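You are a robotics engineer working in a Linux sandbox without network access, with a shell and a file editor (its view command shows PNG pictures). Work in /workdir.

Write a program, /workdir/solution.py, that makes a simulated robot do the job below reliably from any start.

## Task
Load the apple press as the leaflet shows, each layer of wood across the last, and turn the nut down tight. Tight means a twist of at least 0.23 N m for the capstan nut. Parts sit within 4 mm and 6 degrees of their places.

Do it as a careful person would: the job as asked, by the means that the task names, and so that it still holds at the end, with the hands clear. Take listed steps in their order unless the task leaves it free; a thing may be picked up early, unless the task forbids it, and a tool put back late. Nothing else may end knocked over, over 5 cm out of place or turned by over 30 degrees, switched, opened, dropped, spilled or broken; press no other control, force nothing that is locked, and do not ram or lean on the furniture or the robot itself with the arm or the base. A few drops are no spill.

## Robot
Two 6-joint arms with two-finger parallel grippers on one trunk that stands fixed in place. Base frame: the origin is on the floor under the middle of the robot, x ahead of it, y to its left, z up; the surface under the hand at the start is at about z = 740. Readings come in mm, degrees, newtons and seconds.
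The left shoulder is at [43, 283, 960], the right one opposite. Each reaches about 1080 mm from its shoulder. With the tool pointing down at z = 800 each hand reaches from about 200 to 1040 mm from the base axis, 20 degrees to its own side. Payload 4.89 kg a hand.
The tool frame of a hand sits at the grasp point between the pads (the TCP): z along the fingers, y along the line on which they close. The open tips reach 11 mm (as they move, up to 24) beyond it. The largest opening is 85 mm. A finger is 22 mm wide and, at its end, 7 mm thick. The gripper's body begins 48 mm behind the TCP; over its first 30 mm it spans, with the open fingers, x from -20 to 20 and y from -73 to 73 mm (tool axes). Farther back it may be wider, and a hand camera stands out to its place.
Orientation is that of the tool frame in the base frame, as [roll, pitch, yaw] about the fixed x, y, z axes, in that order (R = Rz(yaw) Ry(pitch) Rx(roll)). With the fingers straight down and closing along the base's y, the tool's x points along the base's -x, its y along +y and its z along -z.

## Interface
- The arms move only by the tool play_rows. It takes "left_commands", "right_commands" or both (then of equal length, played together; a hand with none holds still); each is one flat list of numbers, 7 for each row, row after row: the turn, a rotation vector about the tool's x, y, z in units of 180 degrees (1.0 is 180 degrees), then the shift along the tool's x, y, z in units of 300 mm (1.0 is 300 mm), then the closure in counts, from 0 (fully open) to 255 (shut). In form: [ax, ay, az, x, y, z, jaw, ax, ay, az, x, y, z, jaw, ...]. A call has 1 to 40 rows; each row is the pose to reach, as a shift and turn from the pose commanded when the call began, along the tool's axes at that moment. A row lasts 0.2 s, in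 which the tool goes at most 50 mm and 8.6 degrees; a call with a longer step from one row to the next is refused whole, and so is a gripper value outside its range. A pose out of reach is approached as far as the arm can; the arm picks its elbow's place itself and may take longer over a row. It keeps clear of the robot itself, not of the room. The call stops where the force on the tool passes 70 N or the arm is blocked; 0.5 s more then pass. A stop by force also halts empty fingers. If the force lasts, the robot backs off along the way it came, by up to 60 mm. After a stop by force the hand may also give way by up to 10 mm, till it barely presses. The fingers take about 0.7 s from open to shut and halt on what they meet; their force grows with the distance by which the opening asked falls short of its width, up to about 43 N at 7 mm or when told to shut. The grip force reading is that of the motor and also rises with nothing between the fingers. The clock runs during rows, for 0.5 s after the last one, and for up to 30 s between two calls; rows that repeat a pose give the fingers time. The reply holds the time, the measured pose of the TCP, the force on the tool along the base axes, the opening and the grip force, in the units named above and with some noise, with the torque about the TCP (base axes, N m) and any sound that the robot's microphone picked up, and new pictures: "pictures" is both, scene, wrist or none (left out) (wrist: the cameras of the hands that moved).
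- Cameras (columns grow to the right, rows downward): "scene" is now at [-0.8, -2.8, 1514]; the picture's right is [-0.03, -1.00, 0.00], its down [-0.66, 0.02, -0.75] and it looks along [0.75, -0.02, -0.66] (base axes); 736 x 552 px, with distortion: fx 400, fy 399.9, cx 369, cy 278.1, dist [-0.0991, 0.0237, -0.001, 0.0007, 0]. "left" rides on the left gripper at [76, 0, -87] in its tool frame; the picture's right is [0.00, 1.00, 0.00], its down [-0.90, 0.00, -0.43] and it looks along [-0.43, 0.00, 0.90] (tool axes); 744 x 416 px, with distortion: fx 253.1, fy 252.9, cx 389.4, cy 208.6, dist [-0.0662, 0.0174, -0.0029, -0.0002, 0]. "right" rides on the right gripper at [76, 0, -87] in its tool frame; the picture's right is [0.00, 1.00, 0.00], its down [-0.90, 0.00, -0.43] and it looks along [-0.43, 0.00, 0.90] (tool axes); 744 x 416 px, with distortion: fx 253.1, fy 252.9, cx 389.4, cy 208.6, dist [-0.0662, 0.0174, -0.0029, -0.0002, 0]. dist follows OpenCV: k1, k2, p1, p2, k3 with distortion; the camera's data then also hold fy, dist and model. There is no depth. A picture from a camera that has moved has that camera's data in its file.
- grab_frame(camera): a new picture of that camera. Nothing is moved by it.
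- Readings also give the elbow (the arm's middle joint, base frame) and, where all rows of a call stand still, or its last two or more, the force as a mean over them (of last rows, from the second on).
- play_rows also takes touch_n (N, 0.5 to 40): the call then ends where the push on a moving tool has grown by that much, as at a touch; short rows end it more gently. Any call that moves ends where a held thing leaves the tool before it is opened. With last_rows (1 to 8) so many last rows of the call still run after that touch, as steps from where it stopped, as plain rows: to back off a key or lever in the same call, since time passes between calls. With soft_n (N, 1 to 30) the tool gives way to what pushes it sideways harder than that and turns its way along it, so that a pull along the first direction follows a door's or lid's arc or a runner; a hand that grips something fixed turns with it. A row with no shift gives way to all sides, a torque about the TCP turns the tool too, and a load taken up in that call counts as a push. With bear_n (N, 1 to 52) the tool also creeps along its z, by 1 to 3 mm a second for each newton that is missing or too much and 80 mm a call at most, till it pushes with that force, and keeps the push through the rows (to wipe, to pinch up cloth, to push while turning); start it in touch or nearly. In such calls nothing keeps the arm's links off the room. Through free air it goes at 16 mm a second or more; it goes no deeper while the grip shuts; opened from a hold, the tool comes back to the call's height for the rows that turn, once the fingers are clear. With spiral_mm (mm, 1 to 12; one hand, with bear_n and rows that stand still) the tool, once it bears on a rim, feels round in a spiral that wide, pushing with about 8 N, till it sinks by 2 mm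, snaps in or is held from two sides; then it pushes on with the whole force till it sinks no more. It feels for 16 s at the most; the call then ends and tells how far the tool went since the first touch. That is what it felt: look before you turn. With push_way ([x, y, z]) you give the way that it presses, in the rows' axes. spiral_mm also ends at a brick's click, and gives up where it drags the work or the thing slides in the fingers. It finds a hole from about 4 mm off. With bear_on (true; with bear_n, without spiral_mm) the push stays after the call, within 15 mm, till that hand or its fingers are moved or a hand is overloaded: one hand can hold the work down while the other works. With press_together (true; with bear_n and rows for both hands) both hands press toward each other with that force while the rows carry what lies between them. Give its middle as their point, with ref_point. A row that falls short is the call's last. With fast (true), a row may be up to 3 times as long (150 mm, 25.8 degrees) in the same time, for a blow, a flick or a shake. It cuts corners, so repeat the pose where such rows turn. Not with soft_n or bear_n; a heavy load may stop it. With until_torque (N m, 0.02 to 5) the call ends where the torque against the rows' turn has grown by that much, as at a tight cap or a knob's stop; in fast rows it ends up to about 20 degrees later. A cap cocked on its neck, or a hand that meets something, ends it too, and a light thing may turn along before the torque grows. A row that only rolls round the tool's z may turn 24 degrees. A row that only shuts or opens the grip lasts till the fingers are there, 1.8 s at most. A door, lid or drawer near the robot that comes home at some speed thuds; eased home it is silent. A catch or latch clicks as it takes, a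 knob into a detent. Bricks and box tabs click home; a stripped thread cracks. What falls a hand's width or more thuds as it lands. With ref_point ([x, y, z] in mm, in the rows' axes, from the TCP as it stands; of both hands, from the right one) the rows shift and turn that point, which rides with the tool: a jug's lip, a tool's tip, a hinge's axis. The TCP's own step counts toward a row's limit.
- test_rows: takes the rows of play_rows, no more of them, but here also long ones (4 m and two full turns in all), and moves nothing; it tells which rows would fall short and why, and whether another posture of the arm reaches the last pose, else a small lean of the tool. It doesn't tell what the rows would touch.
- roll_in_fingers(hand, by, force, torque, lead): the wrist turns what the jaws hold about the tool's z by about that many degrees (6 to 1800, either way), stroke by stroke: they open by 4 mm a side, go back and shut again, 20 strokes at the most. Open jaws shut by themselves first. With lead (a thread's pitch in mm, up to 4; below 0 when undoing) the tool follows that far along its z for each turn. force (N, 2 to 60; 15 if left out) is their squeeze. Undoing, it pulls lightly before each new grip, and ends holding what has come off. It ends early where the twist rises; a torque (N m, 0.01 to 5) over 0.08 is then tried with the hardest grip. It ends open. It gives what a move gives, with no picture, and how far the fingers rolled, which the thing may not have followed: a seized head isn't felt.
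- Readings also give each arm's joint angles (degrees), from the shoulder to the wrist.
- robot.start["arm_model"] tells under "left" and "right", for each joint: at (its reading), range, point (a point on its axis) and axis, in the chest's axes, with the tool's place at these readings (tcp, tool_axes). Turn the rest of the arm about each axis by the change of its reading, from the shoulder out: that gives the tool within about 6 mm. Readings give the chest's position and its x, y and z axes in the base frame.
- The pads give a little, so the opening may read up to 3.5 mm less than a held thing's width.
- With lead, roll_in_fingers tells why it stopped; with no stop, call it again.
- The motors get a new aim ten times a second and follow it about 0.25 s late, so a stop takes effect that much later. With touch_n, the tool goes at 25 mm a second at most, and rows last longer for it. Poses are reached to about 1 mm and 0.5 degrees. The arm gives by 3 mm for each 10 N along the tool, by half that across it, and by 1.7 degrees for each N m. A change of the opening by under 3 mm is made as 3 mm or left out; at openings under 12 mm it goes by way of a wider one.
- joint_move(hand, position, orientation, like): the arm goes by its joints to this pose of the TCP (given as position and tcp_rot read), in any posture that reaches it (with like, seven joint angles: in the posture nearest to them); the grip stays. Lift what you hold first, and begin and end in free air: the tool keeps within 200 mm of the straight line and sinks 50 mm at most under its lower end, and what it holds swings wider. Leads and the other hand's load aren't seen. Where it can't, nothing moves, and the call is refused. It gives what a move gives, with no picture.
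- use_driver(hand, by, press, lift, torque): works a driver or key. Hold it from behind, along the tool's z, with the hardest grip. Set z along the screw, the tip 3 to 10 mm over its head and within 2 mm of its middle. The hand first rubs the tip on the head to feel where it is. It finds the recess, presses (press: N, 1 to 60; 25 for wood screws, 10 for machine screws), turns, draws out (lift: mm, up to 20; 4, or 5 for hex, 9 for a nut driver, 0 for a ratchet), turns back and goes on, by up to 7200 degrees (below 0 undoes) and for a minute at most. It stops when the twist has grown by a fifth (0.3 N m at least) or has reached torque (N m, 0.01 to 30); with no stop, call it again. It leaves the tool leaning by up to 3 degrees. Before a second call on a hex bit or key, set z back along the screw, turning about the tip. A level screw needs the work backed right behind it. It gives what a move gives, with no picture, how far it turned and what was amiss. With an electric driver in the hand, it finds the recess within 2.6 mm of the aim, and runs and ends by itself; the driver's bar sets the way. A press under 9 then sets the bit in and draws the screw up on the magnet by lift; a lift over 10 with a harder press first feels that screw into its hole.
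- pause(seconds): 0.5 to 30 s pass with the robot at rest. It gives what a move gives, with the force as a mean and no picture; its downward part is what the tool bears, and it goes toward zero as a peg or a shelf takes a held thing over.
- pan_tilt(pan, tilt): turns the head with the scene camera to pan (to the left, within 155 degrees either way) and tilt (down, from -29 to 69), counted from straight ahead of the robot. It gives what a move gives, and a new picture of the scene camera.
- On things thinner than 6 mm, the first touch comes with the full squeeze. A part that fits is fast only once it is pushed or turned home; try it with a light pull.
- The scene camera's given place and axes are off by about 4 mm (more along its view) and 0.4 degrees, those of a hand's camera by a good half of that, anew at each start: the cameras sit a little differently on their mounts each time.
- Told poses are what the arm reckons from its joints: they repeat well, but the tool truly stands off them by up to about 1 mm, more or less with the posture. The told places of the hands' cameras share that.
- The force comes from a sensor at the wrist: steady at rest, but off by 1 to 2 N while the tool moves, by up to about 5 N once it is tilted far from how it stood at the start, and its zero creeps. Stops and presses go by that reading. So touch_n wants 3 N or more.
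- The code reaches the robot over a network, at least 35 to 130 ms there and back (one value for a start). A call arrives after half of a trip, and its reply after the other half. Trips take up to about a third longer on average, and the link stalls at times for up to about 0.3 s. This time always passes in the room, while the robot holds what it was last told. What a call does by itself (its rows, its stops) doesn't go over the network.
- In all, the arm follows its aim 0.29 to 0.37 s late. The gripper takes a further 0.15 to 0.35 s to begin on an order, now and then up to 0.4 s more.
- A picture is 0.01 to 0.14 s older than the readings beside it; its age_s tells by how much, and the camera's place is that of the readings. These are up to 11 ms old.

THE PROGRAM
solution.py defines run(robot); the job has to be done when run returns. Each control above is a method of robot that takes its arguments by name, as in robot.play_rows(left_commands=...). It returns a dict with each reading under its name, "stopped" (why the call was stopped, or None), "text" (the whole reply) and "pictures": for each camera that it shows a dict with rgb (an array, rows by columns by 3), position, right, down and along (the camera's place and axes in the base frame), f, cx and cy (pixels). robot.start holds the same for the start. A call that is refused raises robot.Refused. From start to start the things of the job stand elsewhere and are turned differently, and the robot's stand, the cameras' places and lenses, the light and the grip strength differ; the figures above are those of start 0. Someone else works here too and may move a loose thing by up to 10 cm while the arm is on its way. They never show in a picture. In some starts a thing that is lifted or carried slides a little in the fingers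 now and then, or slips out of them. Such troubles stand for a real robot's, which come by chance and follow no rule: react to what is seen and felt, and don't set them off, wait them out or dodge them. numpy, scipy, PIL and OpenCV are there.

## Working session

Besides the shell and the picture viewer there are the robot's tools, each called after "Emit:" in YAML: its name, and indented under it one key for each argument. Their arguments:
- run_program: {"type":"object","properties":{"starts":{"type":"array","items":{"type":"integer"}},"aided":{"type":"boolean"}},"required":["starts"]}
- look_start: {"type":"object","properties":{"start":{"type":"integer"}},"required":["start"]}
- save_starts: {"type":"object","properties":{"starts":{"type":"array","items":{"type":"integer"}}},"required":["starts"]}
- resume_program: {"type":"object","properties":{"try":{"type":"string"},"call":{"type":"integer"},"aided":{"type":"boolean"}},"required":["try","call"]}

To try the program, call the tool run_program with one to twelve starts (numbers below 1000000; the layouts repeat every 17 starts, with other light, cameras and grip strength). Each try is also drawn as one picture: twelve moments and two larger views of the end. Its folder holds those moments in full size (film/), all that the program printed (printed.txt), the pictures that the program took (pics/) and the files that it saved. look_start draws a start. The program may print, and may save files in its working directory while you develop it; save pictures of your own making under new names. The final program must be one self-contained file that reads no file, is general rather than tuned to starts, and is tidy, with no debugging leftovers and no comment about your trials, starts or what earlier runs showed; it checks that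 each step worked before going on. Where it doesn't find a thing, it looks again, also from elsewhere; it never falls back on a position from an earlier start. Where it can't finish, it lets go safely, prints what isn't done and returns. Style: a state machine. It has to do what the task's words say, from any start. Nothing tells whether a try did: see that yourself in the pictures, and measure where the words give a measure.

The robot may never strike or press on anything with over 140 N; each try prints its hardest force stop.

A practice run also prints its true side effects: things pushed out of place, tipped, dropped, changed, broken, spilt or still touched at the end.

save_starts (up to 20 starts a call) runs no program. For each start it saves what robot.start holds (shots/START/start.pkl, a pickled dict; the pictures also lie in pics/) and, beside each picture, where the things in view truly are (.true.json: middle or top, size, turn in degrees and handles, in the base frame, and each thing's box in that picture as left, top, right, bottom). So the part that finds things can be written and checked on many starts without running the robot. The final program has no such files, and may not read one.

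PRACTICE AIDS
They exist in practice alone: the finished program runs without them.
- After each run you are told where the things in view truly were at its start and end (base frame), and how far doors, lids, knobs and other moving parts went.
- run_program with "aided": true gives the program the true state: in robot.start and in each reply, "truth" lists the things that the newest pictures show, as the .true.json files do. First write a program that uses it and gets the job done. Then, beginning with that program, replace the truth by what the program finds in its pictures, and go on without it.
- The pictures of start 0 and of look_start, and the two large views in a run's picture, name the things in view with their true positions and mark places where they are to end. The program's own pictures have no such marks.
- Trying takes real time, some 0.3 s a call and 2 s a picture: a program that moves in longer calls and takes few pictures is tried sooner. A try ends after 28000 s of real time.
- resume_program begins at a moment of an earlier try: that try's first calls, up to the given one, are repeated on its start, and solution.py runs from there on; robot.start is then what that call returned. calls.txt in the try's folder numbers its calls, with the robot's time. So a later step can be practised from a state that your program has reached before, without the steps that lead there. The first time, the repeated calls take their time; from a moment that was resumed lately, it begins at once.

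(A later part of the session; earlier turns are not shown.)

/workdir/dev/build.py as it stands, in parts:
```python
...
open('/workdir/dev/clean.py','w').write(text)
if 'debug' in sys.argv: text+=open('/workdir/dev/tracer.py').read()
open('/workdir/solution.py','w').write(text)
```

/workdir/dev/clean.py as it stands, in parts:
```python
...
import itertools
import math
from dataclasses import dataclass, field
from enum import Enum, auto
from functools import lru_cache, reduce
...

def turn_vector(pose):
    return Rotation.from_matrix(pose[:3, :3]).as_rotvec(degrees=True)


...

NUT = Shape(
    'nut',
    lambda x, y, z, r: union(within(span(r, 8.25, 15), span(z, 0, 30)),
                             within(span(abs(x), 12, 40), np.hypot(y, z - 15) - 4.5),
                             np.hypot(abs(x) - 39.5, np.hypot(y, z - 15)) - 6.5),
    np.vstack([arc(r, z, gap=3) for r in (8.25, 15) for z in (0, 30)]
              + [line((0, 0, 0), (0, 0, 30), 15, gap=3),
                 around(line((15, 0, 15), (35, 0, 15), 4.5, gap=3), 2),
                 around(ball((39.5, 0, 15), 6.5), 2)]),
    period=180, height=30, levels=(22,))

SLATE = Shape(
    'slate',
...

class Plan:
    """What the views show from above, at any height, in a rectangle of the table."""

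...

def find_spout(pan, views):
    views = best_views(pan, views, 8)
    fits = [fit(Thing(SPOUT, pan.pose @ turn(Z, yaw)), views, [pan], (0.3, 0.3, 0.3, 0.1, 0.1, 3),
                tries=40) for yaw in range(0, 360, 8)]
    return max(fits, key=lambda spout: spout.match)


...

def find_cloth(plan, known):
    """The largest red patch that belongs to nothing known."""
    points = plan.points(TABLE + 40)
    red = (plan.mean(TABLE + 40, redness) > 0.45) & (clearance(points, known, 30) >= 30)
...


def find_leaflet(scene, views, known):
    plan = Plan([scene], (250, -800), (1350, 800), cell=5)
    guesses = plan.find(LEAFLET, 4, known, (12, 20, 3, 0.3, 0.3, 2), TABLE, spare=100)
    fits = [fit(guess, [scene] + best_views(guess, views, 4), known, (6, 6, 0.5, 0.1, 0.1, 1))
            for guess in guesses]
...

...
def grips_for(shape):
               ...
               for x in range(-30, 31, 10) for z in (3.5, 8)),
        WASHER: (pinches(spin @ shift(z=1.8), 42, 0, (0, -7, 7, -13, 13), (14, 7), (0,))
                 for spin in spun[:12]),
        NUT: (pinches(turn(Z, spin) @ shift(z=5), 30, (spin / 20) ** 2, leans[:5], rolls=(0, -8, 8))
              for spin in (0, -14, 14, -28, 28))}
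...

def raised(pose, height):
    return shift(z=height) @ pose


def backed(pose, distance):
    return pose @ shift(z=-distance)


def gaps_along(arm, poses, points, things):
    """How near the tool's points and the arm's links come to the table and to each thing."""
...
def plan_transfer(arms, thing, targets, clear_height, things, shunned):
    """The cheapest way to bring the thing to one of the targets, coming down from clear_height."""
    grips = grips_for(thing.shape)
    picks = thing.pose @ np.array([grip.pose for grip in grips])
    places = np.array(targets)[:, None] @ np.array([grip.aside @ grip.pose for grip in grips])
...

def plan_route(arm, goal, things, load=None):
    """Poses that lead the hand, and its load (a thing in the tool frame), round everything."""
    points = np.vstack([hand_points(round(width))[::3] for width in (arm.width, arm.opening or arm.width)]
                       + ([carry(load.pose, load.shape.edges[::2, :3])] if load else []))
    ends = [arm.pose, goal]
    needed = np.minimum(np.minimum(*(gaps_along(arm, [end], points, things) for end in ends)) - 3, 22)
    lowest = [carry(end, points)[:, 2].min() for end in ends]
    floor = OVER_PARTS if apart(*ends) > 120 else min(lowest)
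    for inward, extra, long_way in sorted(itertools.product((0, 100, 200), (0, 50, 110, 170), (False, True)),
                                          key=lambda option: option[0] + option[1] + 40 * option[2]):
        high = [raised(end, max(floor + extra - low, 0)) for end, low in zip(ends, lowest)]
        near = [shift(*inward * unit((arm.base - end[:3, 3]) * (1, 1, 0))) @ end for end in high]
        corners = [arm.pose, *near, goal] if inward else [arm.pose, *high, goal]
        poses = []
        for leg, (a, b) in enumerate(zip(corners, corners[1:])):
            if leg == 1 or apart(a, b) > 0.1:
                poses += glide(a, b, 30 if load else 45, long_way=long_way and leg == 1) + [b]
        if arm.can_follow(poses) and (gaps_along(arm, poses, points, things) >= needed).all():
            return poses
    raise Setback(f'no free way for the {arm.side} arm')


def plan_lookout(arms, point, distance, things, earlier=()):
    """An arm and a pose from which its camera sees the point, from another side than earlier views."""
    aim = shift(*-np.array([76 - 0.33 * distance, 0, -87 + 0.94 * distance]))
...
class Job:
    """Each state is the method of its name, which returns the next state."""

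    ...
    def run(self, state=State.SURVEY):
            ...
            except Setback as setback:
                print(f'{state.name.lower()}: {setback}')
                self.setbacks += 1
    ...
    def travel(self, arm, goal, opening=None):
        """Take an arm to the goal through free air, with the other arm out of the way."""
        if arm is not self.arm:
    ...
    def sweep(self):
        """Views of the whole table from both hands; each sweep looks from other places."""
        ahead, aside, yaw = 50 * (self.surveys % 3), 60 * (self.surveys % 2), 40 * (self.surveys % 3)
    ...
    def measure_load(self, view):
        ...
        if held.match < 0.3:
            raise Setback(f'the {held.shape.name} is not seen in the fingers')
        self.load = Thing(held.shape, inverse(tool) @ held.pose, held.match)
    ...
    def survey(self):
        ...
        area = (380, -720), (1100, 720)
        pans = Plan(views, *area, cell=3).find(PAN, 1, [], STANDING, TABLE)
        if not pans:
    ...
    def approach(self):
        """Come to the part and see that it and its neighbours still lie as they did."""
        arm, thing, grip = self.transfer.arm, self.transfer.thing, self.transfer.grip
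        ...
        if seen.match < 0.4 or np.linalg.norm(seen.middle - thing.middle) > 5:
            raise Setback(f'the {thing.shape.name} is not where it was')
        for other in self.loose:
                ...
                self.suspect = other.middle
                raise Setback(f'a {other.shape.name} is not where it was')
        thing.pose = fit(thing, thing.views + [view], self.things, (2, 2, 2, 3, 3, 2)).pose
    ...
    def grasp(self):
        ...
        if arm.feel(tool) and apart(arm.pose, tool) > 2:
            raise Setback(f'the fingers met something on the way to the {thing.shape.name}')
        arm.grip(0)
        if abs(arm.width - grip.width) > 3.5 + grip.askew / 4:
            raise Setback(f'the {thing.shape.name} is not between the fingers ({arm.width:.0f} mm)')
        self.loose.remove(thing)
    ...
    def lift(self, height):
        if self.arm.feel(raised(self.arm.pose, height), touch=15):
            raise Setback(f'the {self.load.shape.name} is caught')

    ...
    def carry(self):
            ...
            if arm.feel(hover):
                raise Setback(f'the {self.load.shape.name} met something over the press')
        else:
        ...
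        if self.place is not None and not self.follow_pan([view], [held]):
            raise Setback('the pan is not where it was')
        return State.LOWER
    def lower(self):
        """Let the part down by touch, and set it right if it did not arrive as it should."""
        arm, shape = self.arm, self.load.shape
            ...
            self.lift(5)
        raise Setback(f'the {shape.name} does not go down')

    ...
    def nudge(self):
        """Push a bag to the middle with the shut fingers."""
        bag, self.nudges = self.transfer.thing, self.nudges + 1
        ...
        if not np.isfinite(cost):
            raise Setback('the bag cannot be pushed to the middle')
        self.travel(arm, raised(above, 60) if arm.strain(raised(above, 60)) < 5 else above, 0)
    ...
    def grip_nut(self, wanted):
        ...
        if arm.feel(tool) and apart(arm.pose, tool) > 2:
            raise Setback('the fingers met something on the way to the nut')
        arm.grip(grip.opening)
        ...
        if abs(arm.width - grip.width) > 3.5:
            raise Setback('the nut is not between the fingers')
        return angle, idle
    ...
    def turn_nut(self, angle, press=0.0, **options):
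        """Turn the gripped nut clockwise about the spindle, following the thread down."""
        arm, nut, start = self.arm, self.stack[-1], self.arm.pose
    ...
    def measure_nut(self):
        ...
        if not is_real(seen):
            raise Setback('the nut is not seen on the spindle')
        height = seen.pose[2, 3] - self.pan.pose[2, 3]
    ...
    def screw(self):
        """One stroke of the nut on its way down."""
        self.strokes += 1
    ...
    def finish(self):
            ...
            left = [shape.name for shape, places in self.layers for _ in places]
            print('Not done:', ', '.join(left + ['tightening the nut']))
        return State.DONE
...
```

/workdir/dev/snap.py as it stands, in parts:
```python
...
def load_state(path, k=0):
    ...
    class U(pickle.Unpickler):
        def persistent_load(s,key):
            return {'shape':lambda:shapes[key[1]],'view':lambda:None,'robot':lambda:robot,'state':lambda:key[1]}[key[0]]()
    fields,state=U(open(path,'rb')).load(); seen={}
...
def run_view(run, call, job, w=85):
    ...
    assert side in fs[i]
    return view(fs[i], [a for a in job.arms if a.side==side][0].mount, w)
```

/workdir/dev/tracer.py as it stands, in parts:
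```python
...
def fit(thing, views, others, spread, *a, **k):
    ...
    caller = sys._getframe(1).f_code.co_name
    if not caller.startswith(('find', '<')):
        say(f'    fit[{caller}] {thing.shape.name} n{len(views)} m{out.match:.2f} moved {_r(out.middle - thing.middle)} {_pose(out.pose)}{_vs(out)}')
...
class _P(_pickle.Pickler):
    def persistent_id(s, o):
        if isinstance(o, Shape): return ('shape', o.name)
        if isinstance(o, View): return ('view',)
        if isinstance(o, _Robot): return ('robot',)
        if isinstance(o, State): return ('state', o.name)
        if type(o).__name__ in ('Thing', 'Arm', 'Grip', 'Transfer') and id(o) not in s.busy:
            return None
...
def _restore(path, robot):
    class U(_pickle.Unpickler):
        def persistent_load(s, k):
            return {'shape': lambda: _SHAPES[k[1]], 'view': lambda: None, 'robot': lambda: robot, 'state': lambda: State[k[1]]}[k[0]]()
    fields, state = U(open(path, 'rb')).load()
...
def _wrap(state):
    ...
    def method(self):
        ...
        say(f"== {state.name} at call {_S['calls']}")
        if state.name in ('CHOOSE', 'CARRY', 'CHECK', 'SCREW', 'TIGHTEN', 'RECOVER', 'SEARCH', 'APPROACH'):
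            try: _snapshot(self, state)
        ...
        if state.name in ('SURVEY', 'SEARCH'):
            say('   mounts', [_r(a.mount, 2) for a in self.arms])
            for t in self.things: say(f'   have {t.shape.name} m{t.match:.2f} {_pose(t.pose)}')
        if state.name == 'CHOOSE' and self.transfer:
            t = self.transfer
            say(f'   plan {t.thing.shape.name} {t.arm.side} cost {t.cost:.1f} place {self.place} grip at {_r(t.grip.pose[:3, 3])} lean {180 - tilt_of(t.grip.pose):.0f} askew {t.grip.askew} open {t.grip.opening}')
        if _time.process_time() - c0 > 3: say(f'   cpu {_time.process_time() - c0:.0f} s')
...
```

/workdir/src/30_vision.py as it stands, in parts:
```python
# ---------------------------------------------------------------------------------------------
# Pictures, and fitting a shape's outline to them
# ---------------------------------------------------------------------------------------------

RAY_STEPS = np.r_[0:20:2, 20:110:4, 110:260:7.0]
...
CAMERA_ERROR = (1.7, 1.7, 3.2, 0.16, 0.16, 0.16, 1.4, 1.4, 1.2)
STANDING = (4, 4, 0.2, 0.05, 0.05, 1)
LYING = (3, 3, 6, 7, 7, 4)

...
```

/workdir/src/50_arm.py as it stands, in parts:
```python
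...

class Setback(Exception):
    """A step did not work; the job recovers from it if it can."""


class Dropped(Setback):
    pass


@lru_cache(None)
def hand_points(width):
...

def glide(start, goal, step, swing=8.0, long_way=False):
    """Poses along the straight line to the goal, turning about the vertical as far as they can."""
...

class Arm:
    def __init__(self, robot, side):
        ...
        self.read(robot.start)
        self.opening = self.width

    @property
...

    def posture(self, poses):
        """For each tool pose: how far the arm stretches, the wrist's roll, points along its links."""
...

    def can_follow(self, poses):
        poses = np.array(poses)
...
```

View /workdir/w/a.png

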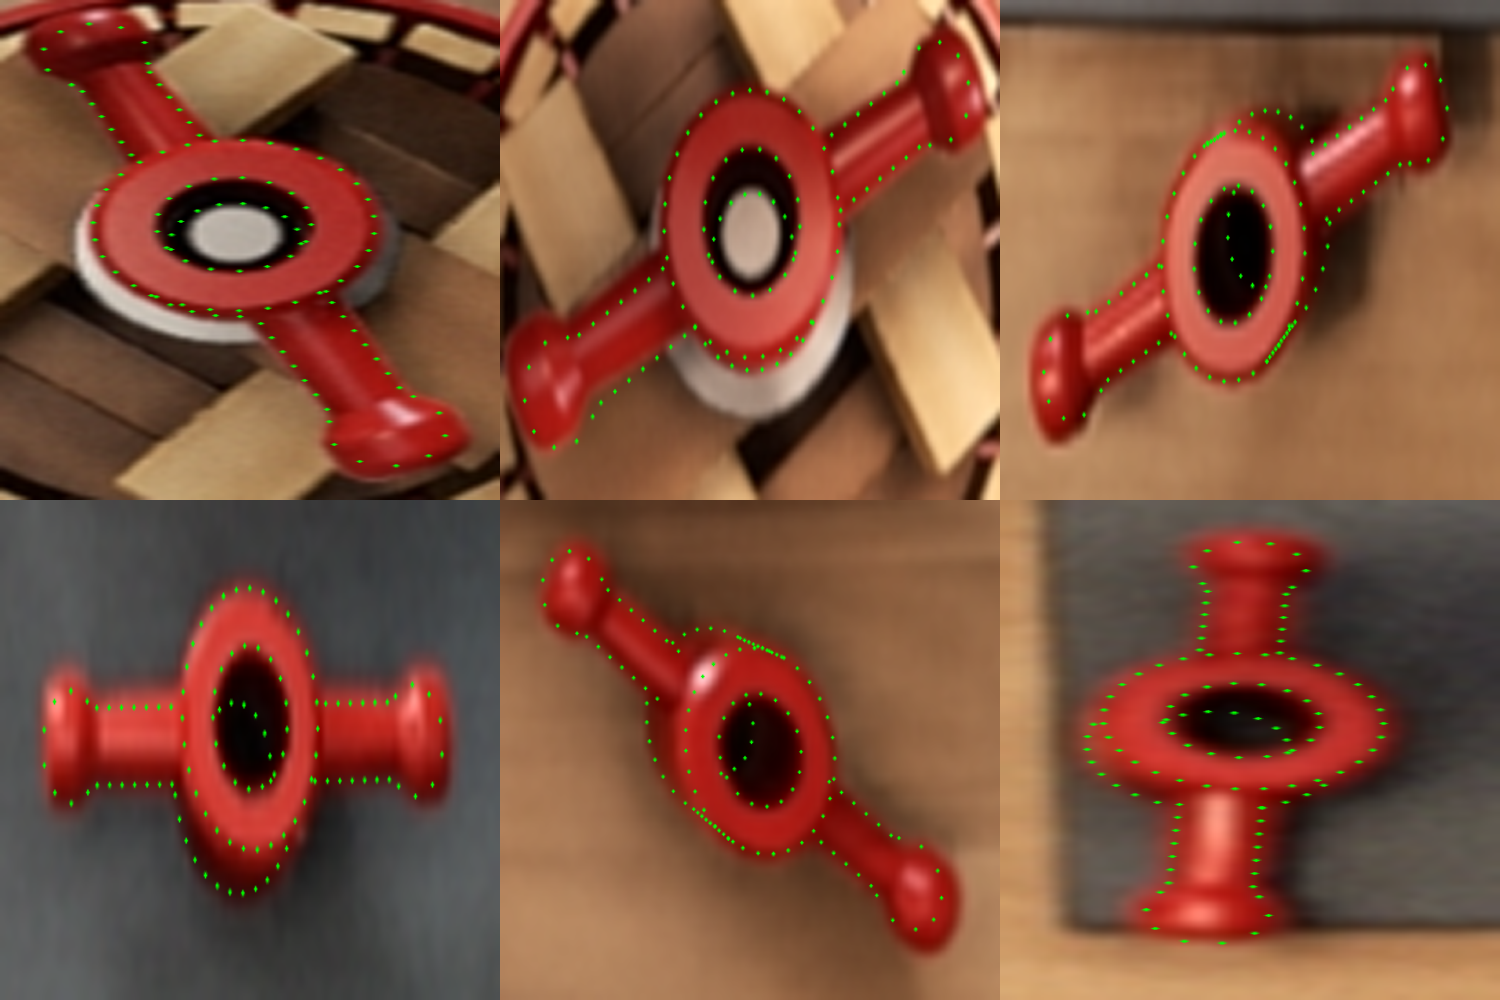

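```bash
cd /workdir && python3 - <<'E'
p='src/20_shapes.py'; s=open(p).read()
a=s.index("NUT = Shape("); b=s.index("SLATE = Shape(")
s=s[:a]+'''NUT = Shape(
    'nut',
    lambda x, y, z, r: union(within(span(r, 8.25, 15.4), span(z, 0, 30)),
                             within(span(abs(x), 12, 40), np.hypot(y, z - 16.5) - 5.3),
                             np.hypot(abs(x) - 40, np.hypot(y, z - 16.5)) - 7.3),
    np.vstack([arc(r, z, gap=3) for r in (8.25, 15.4) for z in (0, 30)]
              + [line((0, 0, 0), (0, 0, 30), 15.4, gap=3),
                 around(line((16, 0, 16.5), (35, 0, 16.5), 5.3, gap=3), 2),
                 around(ball((40, 0, 16.5), 7.3), 2)]),
    period=180, height=30, levels=(22,))

'''+s[b:]
open(p,'w').write(s)

p='src/10_head.py'; s=open(p).read()
s=s.replace("import math\n","import math\nfrom contextlib import suppress\n")
s=s.replace('''def turn_vector(pose):''','''def raised(pose, height):
    return shift(z=height) @ pose


def backed(tool, distance):
    return tool @ shift(z=-distance)


def turn_vector(pose):''')
open(p,'w').write(s)

p='src/50_arm.py'; s=open(p).read()
s=s.replace('''class Dropped(Setback):
    pass


''','')
a=s.index("def glide("); b=s.index("class Arm:")
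s=s[:a]+'''def glide(start, goal, step, swing=8.0, axis=Z, long_way=False):
    """Poses along the straight line to the goal, turning about the axis as far as they can."""
    *vector, scalar = Rotation.from_matrix((goal @ inverse(start))[:3, :3]).as_quat()
    spin = wrapped(2 * math.degrees(math.atan2(axis @ vector, scalar)))
    rest = turn_vector(turn(axis, -spin) @ goal @ inverse(start))
    if long_way:
        spin -= math.copysign(360, spin)
    count = math.ceil(max(apart(start, goal) / step, (abs(spin) + np.linalg.norm(rest)) / swing, 1))
    poses = []
    for share in np.arange(1, count + 1) / count:
        pose = turn(axis, share * spin) @ turn(rest, share) @ start
        pose[:3, 3] = start[:3, 3] + share * (goal[:3, 3] - start[:3, 3])
        poses.append(pose)
    return poses


'''+s[b:]
s=s.replace('''            if stopped and 'left the tool' in stopped:
                raise Dropped(stopped)
''','')
s=s.replace("f'the {self.side} arm fell short: {stopped or \"out of reach\"}'","stopped or f'the {self.side} arm fell short'")
open(p,'w').write(s)

p='src/60_plan.py'; s=open(p).read()
s=s.replace('''def raised(pose, height):
    return shift(z=height) @ pose


def backed(pose, distance):
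    return pose @ shift(z=-distance)


''','')
s=s.replace('''        WASHER: (pinches(spin @ shift(z=1.8), 42, 0, (0, -7, 7, -13, 13), (14, 7), (0,))
                 for spin in spun[:12]),''','''        WASHER: (pinches(spin @ shift(-lean / 3, 0, 2.5), 42, abs(lean) / 5, (lean,), (14, 7), (0,))
                 for spin in spun[:12] for lean in (0, -7, 7, -13, 13)),''')
s=s.replace("shift(z=5), 30, (spin / 20) ** 2","shift(z=5), 31, (spin / 20) ** 2")
a=s.index("def plan_route("); b=s.index("def plan_lookout(")
s=s[:a]+'''def plan_route(arm, goal, things, load=None):
    """Poses that lead the hand, and its load (a thing in the tool frame), round everything."""
    widths = [arm.width] if load else [arm.width, arm.opening]
    points = np.vstack([hand_points(round(width))[::3] for width in widths]
                       + ([carry(load.pose, load.shape.edges[::2, :3])] if load else []))
    ends = [arm.pose, goal]
    at_ends = np.minimum(*(gaps_along(arm, [end], points, things) for end in ends))
    lowest = [carry(end, points)[:, 2].min() for end in ends]
    floor = OVER_PARTS if apart(*ends) > 120 else min(lowest)
    ways = itertools.product((0, 60, 130, 200), (0, 50, 110, 170), (0, 30), (0, 40))
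    for inward, extra, about_tool, long_way in sorted(ways, key=sum):
        corners = [shift(*inward * arm.homeward(end)) @ raised(end, max(floor + extra - low, 0))
                   for end, low in zip(ends, lowest)]
        legs = [(arm.pose, corners[0], False), (*corners, long_way), (corners[1], goal, False)]
        axis = goal[:3, 2] if about_tool else Z
        poses = [pose for a, b, far_round in legs if far_round or not np.allclose(a, b)
                 for pose in glide(a, b, 30 if load else 45, 8, axis, far_round) + [b]] or [goal]
        if arm.can_follow(poses) and all(gaps_along(arm, poses, points, things)
                                         >= np.minimum(at_ends - 3, 22)):
            return poses
    raise Setback(f'no free way for the {arm.side} arm')


'''+s[b:]
open(p,'w').write(s)
p='src/50_arm.py'; s=open(p).read()
s=s.replace('''    def can_follow(self''','''    def homeward(self, pose):
        """The level direction from the pose to the shoulder."""
        return unit((self.base - pose[:3, 3]) * (1, 1, 0))

    def can_follow(self''')
open(p,'w').write(s)
E
cat > src/70_job.py <<'E'
# ---------------------------------------------------------------------------------------------
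# The job
# ---------------------------------------------------------------------------------------------

AREA = (330, -740), (1130, 740)
SEARCH_ORDER = (CAGE, BAG, NUT, BOARD, BEAM, BLOCK, WASHER)
BEAM_FROM_SPOUT = 135.0
NUT_SEAT, NUT_ON_TIP, THREAD_PITCH = 181.0, 193.0, 2.0
SEATED, TIGHT = 0.13, 0.34
MOST_ATTEMPTS, MOST_STROKES = 14, 45


@dataclass(eq=False)
class Place:
    """Where a part belongs: about the spindle, with x along the beam and z from the table."""
    layer: int
    shape: Shape
    pose: np.ndarray


PLACES = [
    Place(1, BAG, shift(z=40)),
    Place(2, BAG, shift(z=73)),
    Place(3, CAGE, shift(z=40)),
    Place(4, BOARD, shift(0, 0.5, 106)),
    Place(4, BOARD, shift(0, -0.5, 106) @ turn(Z, 180)),
    Place(5, BLOCK, shift(30, 0, 132) @ turn(Z, 90)),
    Place(5, BLOCK, shift(-30, 0, 132) @ turn(Z, 90)),
    Place(6, BEAM, shift(z=154)),
    Place(7, WASHER, shift(z=174)),
    Place(8, NUT, shift(z=NUT_ON_TIP))]


class State(Enum):
    SURVEY = auto()
    CHOOSE = auto()
    APPROACH = auto()
    GRASP = auto()
    CARRY = auto()
    LOWER = auto()
    RELEASE = auto()
    CHECK = auto()
    NUDGE = auto()
    SET_ASIDE = auto()
    SCREW = auto()
    TIGHTEN = auto()
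    RECOVER = auto()
    SEARCH = auto()
    FINISH = auto()
    DONE = auto()


def misfit(thing, pose):
    """How far a thing is from a pose: across, in height, in turn and in tilt."""
    local = inverse(pose) @ thing.pose
    offset = carry(local, thing.shape.middle[None])[0] - thing.shape.middle
    twist = wrapped(yaw_of(local), thing.shape.period) if thing.shape in (BOARD, BLOCK, BEAM) else 0
    return np.array([math.hypot(*offset[:2]), abs(offset[2]), abs(twist), tilt_of(local)])


class Scene:
    """What is known of the table: the press, the parts in their places, loose parts, the rest."""

    def __init__(self):
        self.pan = self.spout = None
        self.stack, self.loose, self.fixtures = {}, [], []

    @property
    def things(self):
        press = [self.pan, self.spout] if self.pan else []
        return [*press, *self.stack.values(), *self.loose, *self.fixtures]

    @property
    def frame(self):
        """The frame of PLACES."""
        return shift(*self.pan.pose[:3, 3]) @ turn(Z, yaw_of(self.spout.pose) + BEAM_FROM_SPOUT)

    @property
    def open_places(self):
        """The empty places of the lowest layer that has any."""
        empty = [place for place in PLACES if place not in self.stack]
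        return [place for place in empty if place.layer == empty[0].layer]

    def missing(self, shape):
        return (sum(place.shape is shape and place not in self.stack for place in PLACES)
                - sum(thing.shape is shape for thing in self.loose))

    def in_press(self, point):
        return self.pan is not None and math.dist(point[:2], self.pan.middle[:2]) < 110

    def lies_at(self, thing, place, lenient):
        across, high, twist, tilt = misfit(thing, self.frame @ place.pose)
        if place.shape is NUT:
            high = span(thing.pose[2, 3] - self.pan.pose[2, 3], NUT_SEAT, NUT_ON_TIP)
        if lenient or place.shape in (WASHER, NUT):
            return across < 3.5 and high < 5 and twist < 5 and tilt < 6
        return across < (3 if place.shape is BEAM else 2) and high < 4 and twist < 3 and tilt < 4

    def admit(self, lenient):
        """Count a loose part that lies at an open place as stacked. True if there was one."""
        for place, thing in itertools.product(self.open_places, self.loose):
            if thing.shape is place.shape and self.lies_at(thing, place, lenient):
                self.loose.remove(thing)
                self.stack[place] = thing
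                print(f'The {thing.shape.name} is in its place.')
                return True
        return False

    def in_sight(self, thing, views):
        """Whether the views show enough of the thing's outline to judge it by."""
        return any(len(trace.points) > 0.6 * len(outline(thing, trace.view.pose[:3, 3])[0])
                   for trace in traces_of(thing, best_views(thing, views, 3), self.things, 1))

    def has_gone(self, thing, views):
        return (self.in_sight(thing, views)
                and fit(thing, best_views(thing, views, 3), self.things, CLOSE).match < 0.33)

    def review_stack(self, views):
        """Count a part that has left its place, and all over it, as loose. True if none has."""
        for place, thing in self.stack.items():
            if self.in_sight(thing, views):
                seen = fit(thing, best_views(thing, views, 3), self.things, CLOSE)
                if seen.match < 0.33 or not self.lies_at(seen, place, lenient=True):
                    self.loose += [self.stack.pop(other) for other in list(self.stack)
                                   if other is place or other.layer > place.layer]
                    return False
        return True

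    def follow_press(self, views, hidden_by=()):
        """Measure the pan again; what is on it goes along. False if it is not there."""
        pan = fit(self.pan, best_views(self.pan, views, 6), [*self.things, *hidden_by],
                  (2, 2, 0.05, 0.02, 0.02, 0.02))
        if pan.match > 0.42:
            self.move_press(shift(*(pan.pose - self.pan.pose)[:2, 3]))
        return pan.match > 0.42

    def move_press(self, motion):
        on_it = [thing for thing in self.loose if self.in_press(thing.middle)]
        for thing in [self.pan, self.spout, *self.stack.values(), *on_it]:
            thing.pose = motion @ thing.pose

    def find_press(self, views):
        pan = find_pan(views, AREA)
        spout = find_spout(pan, views)
        if self.pan:
            self.move_press(spout.pose @ inverse(self.spout.pose))
        else:
            self.pan, self.spout = pan, spout

    def find_parts(self, views):
        """Measure the loose parts that the views show, and search for those that are missing."""
        for thing in [thing for thing in self.loose if self.in_sight(thing, views)]:
            seen = fit(thing, best_views(thing, views, 3), self.things, LYING)
            self.loose.remove(thing)
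            self.loose += [seen] if is_real(seen) else []
        plan = Plan(views, *AREA)
        tops = [thing.pose[2, 3] + thing.shape.height for thing in self.stack.values()]
        for base in [TABLE + 5, TABLE + 40, *sorted(tops)[-1:]]:
            for shape in SEARCH_ORDER:
                if self.missing(shape) > 0:
                    self.loose += plan.find(shape, self.missing(shape), self.things, base=base)

    def find_fixtures(self, overview, views):
        self.fixtures = []
        self.fixtures += Plan(views, *AREA).find(SLATE, 2, self.things, STANDING, TABLE, spare=20)
        self.fixtures += find_rails(self.fixtures, views, self.things)
        self.fixtures += find_leaflet(overview, views, self.things)
        self.fixtures += find_cloth([overview, *views], self.things)


class Job:
    """Each state is the method of its name, which returns the next state."""

    def __init__(self, robot):
        self.robot, self.scene = robot, Scene()
        self.arms = [Arm(robot, 'left'), Arm(robot, 'right')]
        self.arm = self.arms[0]
        self.transfer = self.place = self.load = self.suspect = None
        self.shunned = []
        self.attempts = self.retries = self.sweeps = self.strokes = self.most_stacked = 0
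        self.tight = False

    def run(self, state=State.SURVEY):
        while state is not State.DONE:
            try:
                state = getattr(self, state.name.lower())()
            except Setback as setback:
                print(f'{state.name.lower()}: {setback}')
                self.attempts += 1
                state = State.RECOVER if self.attempts < MOST_ATTEMPTS + 4 else State.FINISH

    # Moving and looking

    def travel(self, arm, goal, opening=OPEN):
        """Take an arm to the goal through free air, with the other arm out of the way."""
        if arm is not self.arm:
            self.travel(self.arm, self.arm.home)
            self.arm = arm
        arm.opening = 0 if self.load else opening
        arm.play(plan_route(arm, goal, self.scene.things, self.load))

    def look_at(self, point, distance, count=1, arms=None, earlier=()):
        views = []
        for _ in range(count):
            arm, pose = plan_lookout(arms or self.arms, point, distance, self.scene.things,
                                     [*earlier, *views])
            self.travel(arm, pose)
            views.append(arm.look())
        return views

    def sweep(self):
        """Views of the whole table from both hands; each sweep looks from other places."""
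        back, inward, yaw = 70 * (self.sweeps % 3), 60 * (self.sweeps % 2), 40 * (self.sweeps % 3)
        self.sweeps += 1
        views = []
        for arm in self.arms:
            for x, y in ((520, 430), (520, 150), (680, 150), (800, 150), (800, 430), (680, 430)):
                lean = turn(Y, -14 if x > 700 else 0) @ turn(Z, arm.sign * yaw)
                pose = shift(x - back, arm.sign * (y - inward), TABLE + 315) @ lean @ DOWN
                if np.isfinite(arm.strain(pose)):
                    self.travel(arm, pose)
                    views.append(arm.look())
        return views

    def lift(self, height):
        if height > 1 and self.arm.feel(raised(self.arm.pose, height), touch=15):
            raise Setback(f'the {self.load.shape.name} is caught')

    def lift_clear(self):
        """Lift the held part off the table, or off the spindle."""
        pose = self.arm.pose @ self.load.pose
        on_press = self.scene.in_press(pose[:3, 3])
        self.lift((OVER_SPINDLE + 8 if on_press else TABLE + 45) - pose[2, 3])

    def let_go(self):
        self.load = None
        self.arm.grip(self.arm.width + 5)
        self.arm.move(backed(self.arm.pose, WITHDRAW), step=6)
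        self.rise()

    def rise(self):
        """Lift the empty hand, as far as it reaches, until its fingers are over the parts."""
        arm = self.arm
        level = OVER_SPINDLE + 8 if self.scene.in_press(arm.pose[:3, 3]) else OVER_PARTS
        height = level - carry(arm.pose, hand_points(round(arm.width)))[:, 2].min()
        way = glide(arm.pose, raised(arm.pose, height), 15) if height > 1 else []
        way = list(itertools.takewhile(lambda pose: arm.posture(pose)[0] < FULL_STRETCH, way))
        arm.play(way + way[-1:])

    # The held part

    def measure_load(self, view):
        """See where the held part sits in the fingers."""
        tool, askew = self.arm.pose, self.transfer.grip.askew
        expected = Thing(self.load.shape, tool @ self.load.pose)
        held = fit(expected, [view], [], (2, 0.7, 1, 1.5 + askew, 3, 2), tool[:3, :3])
        slid = fit(expected, [view], [], (8, 2, 8, 4 + askew, 12, 5), tool[:3, :3], tries=4000)
        held = slid if slid.match > held.match + 0.04 else held
        if held.match < 0.33:
            raise Setback(f'the {held.shape.name} is not seen in the fingers')
        self.load = Thing(held.shape, inverse(tool) @ held.pose)
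        return held

    def aim(self):
        """The tool pose that puts the held part on its target, as level as there is room for."""
        load, grip = self.load, self.transfer.grip
        target = shift(*self.scene.pan.pose[:3, 3]) @ self.transfer.target
        planned = target @ grip.pose @ load.pose
        if load.shape in (BAG, WASHER):
            target = target @ turn(Z, yaw_of(inverse(target) @ planned))
        slant = turn_vector(inverse(target) @ planned)
        for share in (1, 0.5, 0) if load.shape is BAG else (0, 0.5):
            tool = target @ turn(slant * (1, 1, 0), share) @ inverse(load.pose)
            if np.isfinite(placing_cost(self.arm, raised(tool, 3), grip.width, self.scene.things)):
                return tool
        raise Setback(f'the {load.shape.name} has slid too far in the fingers')

    def hover(self):
        """The pose over the spindle from which the held part is let down."""
        tool = self.aim()
        heights = OVER_SPINDLE + np.array([28, 20, 14, 9, 5]) - carry(
            tool @ self.load.pose, self.load.shape.edges[:, :3])[:, 2].min()
        return next((raised(tool, height) for height in heights
                     if self.arm.strain(raised(tool, height)) < 5), raised(tool, heights[-1]))

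    # States: finding the parts

    def survey(self):
        """Look over the whole table, and correct the hand cameras by the pan."""
        for arm in self.arms[::-1]:
            self.travel(arm, arm.home)
        overview = View(self.robot.pan_tilt(pan=0, tilt=42)['pictures']['scene'], np.zeros(9))
        views = self.sweep()
        if not self.scene.pan:
            pan = find_pan(views, AREA)
            for arm, spread in zip(self.arms, (STANDING, FIXED)):
                calibrate(arm.error, [view for view in views if view.error is arm.error], pan, spread)
        self.scene.find_press(views)
        self.scene.review_stack(views)
        self.scene.find_parts(views)
        self.scene.find_fixtures(overview, views)
        return self.all_found()

    def search(self):
        """Look afresh at the press and round the spot where something was amiss."""
        scene, spot, self.suspect = self.scene, np.r_[self.suspect[:2], TABLE + 30], None
        views = self.look_at(spot, 340, count=3)
        if not scene.in_press(spot):
            views += self.look_at(scene.pan.middle, 260)
        if not scene.follow_press(views):
            scene.find_press(views)
        scene.find_parts(views)
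        if not scene.review_stack(views):
            scene.find_parts(views)
        return self.all_found()

    def all_found(self):
        for shape in SEARCH_ORDER:
            if self.scene.missing(shape) > 0:
                raise Setback(f'a {shape.name} is not found')
        return State.CHOOSE

    def choose(self):
        """Count what lies in its place, then decide what to move next."""
        scene = self.scene
        while scene.admit(lenient=self.attempts > 2):
            if len(scene.stack) > self.most_stacked:
                self.most_stacked, self.attempts, self.shunned = len(scene.stack), 0, []
        places, self.attempts = scene.open_places, self.attempts + 1
        if not places:
            return State.SCREW
        if self.attempts > MOST_ATTEMPTS:
            return State.FINISH
        strays = sorted((thing for thing in scene.loose if scene.in_press(thing.middle)),
                        key=lambda thing: -thing.middle[2])
        if len(strays) > 1 or strays and strays[0].shape is not places[0].shape:
            self.transfer, self.place = self.plan_aside(strays[0]), None
        elif strays and strays[0].shape is BAG and self.attempts < 6 and all(
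                misfit(strays[0], scene.frame @ places[0].pose) < (14, 4, 1, 5)):
            self.transfer.thing, self.place = strays[0], places[0]
            return State.NUDGE
        else:
            self.plan_placing(strays or [part for part in scene.loose
                                         if part.shape is places[0].shape], places)
        if not self.transfer:
            raise Setback(f'no way is found to take the {(strays or places)[0].shape.name}')
        return State.APPROACH

    def plan_aside(self, part):
        spots = resting_places(part.shape, self.scene.things)
        return plan_transfer(self.arms, part, spots, TABLE + 60, self.scene.things, self.shunned)

    def plan_placing(self, parts, places):
        """Plan a transfer into the press or, if none is good, to a spot that is handier."""
        scene = self.scene
        plans = {(i, j): plan_transfer(self.arms, part, lookalikes(part.shape, scene.frame @ place.pose),
                                       OVER_SPINDLE + 10, scene.things, self.shunned)
                 for i, part in enumerate(parts) for j, place in enumerate(places)}
        costs = {pair: min(plan.cost, AWKWARD) if plan else AWKWARD for pair, plan in plans.items()}
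        i, j = min(costs, key=lambda pair: 1.01 * costs[pair] + costs.get((1 - pair[0], 1 - pair[1]), 0))
        self.transfer, self.place = plans[i, j], places[j]
        detour = costs[i, j] >= AWKWARD and self.plan_aside(parts[i])
        if detour and (not self.transfer or detour.cost + 10 < self.transfer.cost):
            self.transfer, self.place = detour, None
        elif self.transfer:
            self.transfer.target = shift(*-scene.pan.pose[:3, 3]) @ self.transfer.target

    # States: moving a part

    def approach(self):
        """Come to the part and see that it and its neighbours still lie as they did."""
        scene, arm, thing, grip = self.scene, self.transfer.arm, self.transfer.thing, self.transfer.grip
        self.suspect = thing.middle
        hover = backed(thing.pose @ grip.pose, STANDOFF)
        if np.isfinite(arm.strain(hover)) and crowding(arm, [hover], OPEN, scene.things) < 1:
            self.travel(arm, hover)
            views = [arm.look()]
        else:
            views = self.look_at(thing.middle, 220, arms=[arm])
        seen = fit(thing, views, scene.things, (2.5, 2.5, 1.5, 2, 2, 3))
        if seen.match < 0.4 or math.dist(seen.middle, thing.middle) > 4:
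            raise Setback(f'the {thing.shape.name} is not where it was')
        for other in scene.loose:
            if apart(other.pose, thing.pose) < 260 and scene.has_gone(other, views):
                self.suspect = other.middle
                raise Setback(f'a {other.shape.name} is not where it was')
        if math.dist(seen.middle, thing.middle) < 1.5:
            seen = fit(seen, thing.views + views, scene.things, (2, 2, 2, 3, 3, 2))
        thing.pose, thing.views = seen.pose, seen.views
        self.shunned.append(grip)
        if not np.isfinite(picking_cost(arm, thing, grip, scene.things)):
            return State.CHOOSE
        return State.GRASP

    def grasp(self):
        arm, thing, grip = self.transfer.arm, self.transfer.thing, self.transfer.grip
        tool = thing.pose @ grip.pose
        self.travel(arm, backed(tool, 45), grip.opening)
        arm.grip(grip.opening)
        if arm.feel(tool) and apart(arm.pose, tool) > 2.5:
            raise Setback(f'the fingers met something on the way to the {thing.shape.name}')
        if thing.shape is WASHER:
            self.feel_for_ground(tool, grip)
        arm.grip(0)
        if abs(arm.width - grip.width) > 3.5 + grip.askew / 4:
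            raise Setback(f'the {thing.shape.name} is not between the fingers')
        self.scene.loose.remove(thing)
        self.load, self.retries = Thing(thing.shape, inverse(arm.pose) @ thing.pose), 0
        self.lift_clear()
        return State.CARRY if self.place else State.SET_ASIDE

    def feel_for_ground(self, tool, grip):
        """Bring the fingers to where, once shut, they just clear what a thin part lies on."""
        growth = fingertip(grip.width) - fingertip(grip.opening)
        self.arm.feel(backed(tool, -growth - 3.5), step=1, touch=4)
        self.arm.move(backed(self.arm.pose, growth + 1))

    def carry(self):
        """Bring the part over the spindle, and see it and the pan in one picture."""
        arm, hover = self.arm, self.hover()
        if math.dist(arm.pose[:2, 3], hover[:2, 3]) > 40:
            self.travel(arm, shift(*(self.load.shape.radius + 30) * arm.homeward(hover)) @ hover)
            self.measure_load(arm.look())
        hover = self.hover()
        arm.move(raised(arm.pose, max(hover[2, 3] - arm.pose[2, 3], 0)))
        if arm.feel(hover):
            raise Setback(f'the {self.load.shape.name} met something over the press')
        view = arm.look()
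        if not self.scene.follow_press([view], [self.measure_load(view)]):
            raise Setback('the pan is not where it was')
        return State.LOWER

    def lower(self):
        """Let the part down by touch, and set it right if it did not arrive as it should."""
        arm, shape = self.arm, self.load.shape
        for _ in range(4):
            tool = self.aim()
            part = tool @ self.load.pose
            outside = shift(*1.5 * (shape is BOARD) * part[:3, 1]) @ tool
            height, tip = arm.pose[2, 3] - tool[2, 3], OVER_SPINDLE - part[2, 3]
            arm.move(raised(outside, height), step=5)
            stages = [(outside, tip + 2, 5), (outside, tip - 8, 2), (outside, 6, 5), (tool, -2, 2)]
            for way, level, step in stages:
                if -3 < level < height - 1 and arm.feel(raised(way, level), step):
                    break
            view = arm.look()
            across, high, twist, tilt = misfit(self.measure_load(view), part)
            if across < 1.6 and twist < 2.5 and tilt < 5 and high < (11 if shape is BAG else 3):
                return State.RELEASE
            self.lift(5)
        raise Setback(f'the {shape.name} does not go down')

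    def release(self):
        thing = Thing(self.load.shape, self.arm.pose @ self.load.pose)
        self.scene.loose.append(thing)
        self.transfer.thing, self.suspect = thing, thing.middle
        self.let_go()
        return State.CHECK

    def check(self):
        """See where the part came to lie, and that those under it have stayed in their places."""
        scene, thing, views = self.scene, self.transfer.thing, []
        thing.pose = shift(*thing.pose[:2, 3], (scene.frame @ self.place.pose)[2, 3]) \
            @ turn(Z, yaw_of(thing.pose))
        for spread in ((3, 3, 0.5, 1, 1, 3), (5, 5, 3, 4, 4, 6)):
            views += self.look_at(scene.pan.middle + 60 * Z, 230, arms=[self.arm], earlier=views)
            if not scene.follow_press(views):
                raise Setback('the pan is not where it was')
            seen = fit(thing, views, scene.things, spread)
            if seen.match > 0.45 and (thing.shape is BAG or scene.lies_at(seen, self.place, False)):
                break
        thing.pose, thing.views = seen.pose, views
        if seen.match < 0.4:
            raise Setback(f'the {thing.shape.name} is not seen at its place')
        if not scene.review_stack(views):
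            raise Setback('a part has left its place')
        return State.CHOOSE

    def nudge(self):
        """Push a bag to the middle with the shut fingers."""
        bag, centre = self.transfer.thing, self.scene.pan.middle
        x, y, _ = bag.middle - centre
        side = shift(*centre[:2], bag.pose[2, 3]) @ turn(Z, math.degrees(math.atan2(y, x)))
        options = []
        for arm, (lean, radius), flip in itertools.product(self.arms, NUDGES, (90, 270)):
            end = backed(side @ shift(radius, 0, 13) @ turn(Y, lean) @ turn(Z, flip) @ DOWN, fingertip(0))
            start = shift(*(math.hypot(x, y) + 6) * side[:3, 0]) @ end
            above = raised(start, 70)
            cost = (arm.strain(end) + arm.strain(above) - lean / 4 + 3 * (arm is not self.arm)
                    + crowding(arm, [start, raised(start, 35), above], 0, self.scene.things))
            options.append((cost, arm, above, start, end))
        cost, arm, above, start, end = min(options, key=lambda option: option[0])
        if not np.isfinite(cost):
            raise Setback('the bag cannot be pushed to the middle')
        self.travel(arm, above, 0)
        arm.grip(0)
        if not arm.feel(start):
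            arm.feel(end, step=1.5, touch=10)
            bag.pose = shift(-x, -y) @ bag.pose
            arm.move(start, step=5)
        self.rise()
        return State.CHECK

    def set_aside(self):
        """Put the held part down on a free patch, by touch, and look for it afresh."""
        arm, load, things = self.arm, self.load, self.scene.things
        spots = resting_places(load.shape, things) + [self.transfer.thing.pose]
        costs = [arm.strain(tool) + arm.strain(raised(tool, 50))
                 + placing_cost(arm, raised(tool, 3), arm.width, things)
                 for tool in np.array(spots) @ inverse(load.pose)]
        costs[-1] += AWKWARD
        spot = spots[np.argmin(costs)]
        self.travel(arm, raised(spot @ inverse(load.pose), 50))
        self.put_down()
        self.scene.loose.append(Thing(load.shape, spot))
        self.suspect = spot[:3, 3]
        return State.SEARCH

    def put_down(self):
        """Lower the held part straight down until it meets something, and let it go."""
        self.arm.feel(raised(self.arm.pose, TABLE + 20 - self.arm.pose[2, 3]), step=2.5)
        self.let_go()

    # States: the nut

    @property
    def nut(self):
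        return self.scene.stack[PLACES[-1]]

    def grip_nut(self, wanted):
        """Take the nut for a stroke of up to the wanted angle. Gives the angle that is free."""
        scene, nut, self.suspect = self.scene, self.nut, self.nut.middle
        arm, grip, angle = plan_stroke(self.arms, nut, scene.things, wanted)
        self.travel(arm, backed(nut.pose @ grip.pose, WITHDRAW + 4), grip.opening)
        seen = fit(nut, [arm.look()], scene.things, (0.5, 0.5, 2, 1, 1, 5))
        if seen.match < 0.4:
            raise Setback('the nut is not seen on the spindle')
        nut.pose = shift(*scene.pan.pose[:2, 3], seen.pose[2, 3]) @ turn(Z, yaw_of(seen.pose))
        tool = nut.pose @ grip.pose
        arm.move(backed(tool, WITHDRAW))
        if arm.feel(tool) and apart(arm.pose, tool) > 2.5:
            raise Setback('the fingers met something on the way to the nut')
        arm.idle_torque = arm.torque_about(scene.pan.middle)
        arm.grip(0)
        if abs(arm.width - grip.width) > 3.5:
            raise Setback('the nut is not between the fingers')
        return angle

    def turn_nut(self, angle, press=0.0, rests=0, **options):
        """Turn the gripped nut clockwise about the spindle, following the thread down."""
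        arm, start = self.arm, self.arm.pose
        steps = np.linspace(0, angle, math.ceil(angle / 7.5) + 1)[1:].tolist() + [angle] * rests
        stopped = arm.play([nudged(start, np.r_[0, 0, -press - THREAD_PITCH * step / 360, 0, 0, -step],
                                   self.scene.pan.middle) for step in steps], **options)
        sunk = THREAD_PITCH * angle / 360 * (not stopped)
        self.nut.pose = raised(self.nut.pose, -sunk) @ turn(Z, yaw_of(arm.pose @ inverse(start)))
        return stopped

    def screw(self):
        """One stroke of the nut on its way down."""
        self.strokes += 1
        if self.strokes > MOST_STROKES:
            return State.FINISH
        angle = self.grip_nut(335)
        height = self.nut.pose[2, 3] - self.scene.pan.pose[2, 3]
        stopped = self.turn_nut(angle, press=1.2 * (height > NUT_ON_TIP - 3), until_torque=SEATED)
        self.let_go()
        return State.TIGHTEN if stopped and height < NUT_SEAT + 5 else State.SCREW

    def tighten(self):
        """Turn on in small steps until the twist that remains at rest is high enough."""
        arm_angle = self.grip_nut(120)
        for _ in range(int(arm_angle / 4)):
            self.turn_nut(4, rests=5)
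            twist = self.arm.torque_about(self.scene.pan.middle) - self.arm.idle_torque
            if twist >= TIGHT:
                self.tight = True
                print(f'The nut is tight, at {twist:.2f} N m.')
                break
        self.let_go()
        return State.FINISH if self.tight else State.SCREW

    # States: setbacks and the end

    def recover(self):
        """Come clear after a setback: try again with what is still held, or look what happened."""
        arm = self.arm
        if self.load and arm.width > 4:
            self.lift_clear()
            self.retries += 1
            again = self.place and self.retries < 2 and self.attempts < MOST_ATTEMPTS
            return State.CARRY if again else State.SET_ASIDE
        if self.load:
            self.suspect, self.load = (arm.pose @ self.load.pose)[:3, 3], None
        if arm.width < OPEN - 5:
            self.let_go()
        if self.tight or self.attempts > MOST_ATTEMPTS:
            return State.FINISH
        return State.SURVEY if self.suspect is None else State.SEARCH

    def finish(self):
        with suppress(Setback):
            if self.load:
                self.put_down()
        for arm in (self.arm, *self.arms):
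            with suppress(Setback):
                self.travel(arm, arm.home)
        if not self.tight:
            left = [f'placing a {place.shape.name}' for place in PLACES if place not in self.scene.stack]
            print('Not done:', ', '.join(left + ['tightening the nut']))
        return State.DONE


def run(robot):
    Job(robot).run()
E
python3 - <<'E'
p='/workdir/src/30_vision.py'; s=open(p).read()
s=s.replace("STANDING = (4, 4, 0.2, 0.05, 0.05, 1)\n","FIXED = (0.05, 0.05, 0.05, 0.02, 0.02, 0.02)\nCLOSE = (1.5, 1.5, 1.0, 1.5, 1.5, 1.5)\nSTANDING = (4, 4, 0.05, 0.05, 0.05, 1)\n")
open(p,'w').write(s)
p='/workdir/src/40_search.py'; s=open(p).read()
s=s.replace('''def find_spout(pan, views):
''','''def find_pan(views, area):
    for pan in Plan(views, *area, cell=3).find(PAN, 1, [], STANDING, TABLE):
        return fit(pan, best_views(pan, views, 8), [], STANDING)
    raise Setback('the pan is not found')


def find_spout(pan, views):
''')
s=s.replace('''    return max(fits, key=lambda spout: spout.match)
''','''    spout = max(fits, key=lambda spout: spout.match)
    if not is_real(spout):
        raise Setback('the spout is not found')
    return Thing(SPOUT, shift(*pan.pose[:3, 3]) @ turn(Z, yaw_of(spout.pose)), spout.match)
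''')
s=s.replace('''def find_cloth(plan, known):
    """The largest red patch that belongs to nothing known."""
''','''def find_cloth(views, known):
    """The largest red patch that belongs to nothing known."""
    plan = Plan(views, *WIDE_AREA, cell=6)
''')
s=s.replace('''def find_leaflet(scene, views, known):
    plan = Plan([scene], (250, -800), (1350, 800), cell=5)''','''def find_leaflet(overview, views, known):
    plan = Plan([overview], *WIDE_AREA, cell=5)''')
s=s.replace("fit(guess, [scene] + best_views","fit(guess, [overview] + best_views")
s=s.replace("def find_pan(views, area):","def find_pan(views):").replace("Plan(views, *area, cell=3)","Plan(views, *AREA, cell=3)")
s=s.replace('''class Plan:''','''AREA = (330, -740), (1130, 740)
WIDE_AREA = (250, -800), (1350, 800)


class Plan:''')
open(p,'w').write(s)
p='/workdir/src/70_job.py'; s=open(p).read()
s=s.replace("AREA = (330, -740), (1130, 740)\n","").replace("find_pan(views, AREA)","find_pan(views)")
s=s.replace("MOST_ATTEMPTS, MOST_STROKES = 14, 45\n","MOST_ATTEMPTS, MOST_STROKES = 14, 45\nAWKWARD = 35.0\nNUDGES = ((18, 72), (8, 74), (0, 76))  # the fingers' lean, and their distance from the spindle\n")
open(p,'w').write(s)
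p='/workdir/src/50_arm.py'; s=open(p).read()
s=s.replace('''class Setback(Exception):
    """A step did not work; the job recovers from it if it can."""


''','')
s=s.replace("        self.opening = self.width\n","        self.opening, self.idle_torque = self.width, 0.0\n")
s=s.replace('''    def posture(self''','''    def torque_about(self, point):
        """The torque on the tool about the upright axis through the point."""
        return self.torque[2] + np.cross((self.pose[:3, 3] - point) / 1000, self.force)[2]

    def posture(self''')
open(p,'w').write(s)
p='/workdir/src/10_head.py'; s=open(p).read()
s=s.replace('''

# ---------------------------------------------------------------------------------------------
# Poses''','''

class Setback(Exception):
    """A step did not work; the job recovers from it if it can."""


# ---------------------------------------------------------------------------------------------
# Poses''')
open(p,'w').write(s)
p='/workdir/src/60_plan.py'; s=open(p).read()
s=s.replace('''    grips = grips_for(thing.shape)
    picks =''','''    if not targets:
        return None
    grips = grips_for(thing.shape)
    picks =''')
open(p,'w').write(s)
# tracer and snapshot loader
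for p in ('/workdir/dev/tracer.py','/workdir/dev/snap.py'):
    s=open(p).read()
    s=s.replace("'Grip', 'Transfer')","'Grip', 'Transfer', 'Scene')")
    s=s.replace("        if isinstance(o, View): return ('view',)\n","        if isinstance(o, View): return ('view',)\n        if isinstance(o, Place): return ('place', PLACES.index(o))\n")
    s=s.replace("'view': lambda: None,","'view': lambda: None, 'place': lambda: PLACES[k[1]],").replace("'view':lambda:None,","'view':lambda:None,'place':lambda:PLACES[key[1]],")
    s=s.replace("[_r(a.mount, 2) for a in self.arms]","[_r(a.error, 2) for a in self.arms]").replace("for t in self.things: say","for t in self.scene.things: say").replace("[0].mount, w)","[0].error, w)")
    s=s.replace("if state.name == 'CHOOSE' and self.transfer:","if state.name == 'CHOOSE' and out is State.APPROACH:").replace("place {self.place}","place {self.place and PLACES.index(self.place)}")
    s=s.replace("'SEARCH', 'APPROACH'):","'SEARCH', 'APPROACH', 'SET_ASIDE', 'SURVEY'):")
    s=s.replace("if not caller.startswith(('find', '<')):","if caller == 'find_parts' or not caller.startswith(('find', '<')):")
    open(p,'w').write(s)
E
python3 dev/build.py debug; python3 -m pyflakes dev/clean.py 2>&1 | head; cat dev/plantest.py
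```

```text
python3.13: No module named pyflakes
import sys,time; sys.path.insert(0,'/workdir/dev')
from data import *
r=FakeRobot(0); arms=[Arm(r,'left'),Arm(r,'right')]
if len(sys.argv)<2:
  for a in arms: st,ro,L=a.posture(a.pose); print(st,ro,r.start[a.side+'_joint angles'],L[2],r.start[a.side+'_elbow'])

for k in map(int,sys.argv[1:]):
    W=world(k); J=Job(r); J.pan=W[0]; J.spout=[t for t in W if t.shape is SPOUT][0]
    J.loose=[t for t in W if t.shape in SEARCH_ORDER]; J.fixtures=[t for t in W if t.shape in(SLATE,RAILS,LEAFLET,CLOTH)]
    out=[]; t0=time.time()
    while J.layers:
        try: J.choose()
        except Setback as e: out.append(str(e)); break
        p=J.transfer; g=p.grip; sh=p.thing.shape
        out.append('%s%s:%s%.0f(%.0f,%.0f%s)'%('VIA' if J.place is None else '',sh.name[:4],p.arm.side[0],p.cost,180-tilt_of(g.pose),g.opening-g.width,',a%d'%g.askew if g.askew else ''))
        if J.place is None: p.thing.pose=p.target; continue
        p.thing.pose=shift(*J.pan.pose[:3,3])@p.target@inverse(g.aside); J.loose.remove(p.thing); J.stack.append(p.thing); del J.layers[0][1][J.place]
        if not J.layers[0][1]: del J.layers[0]
    else:
        nut=J.stack[-1]; tot=0; n=0
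        while tot<2160 and n<40:
            a,g,an=plan_stroke(J.arms,nut,J.things,335); nut.pose=nut.pose@turn(Z,-an)@shift(z=-an/180); a.pose=nut.pose@g.pose; tot+=an; n+=1
        out.append('strokes %d'%n)
    print(k,' '.join(out),round(time.time()-t0))
```

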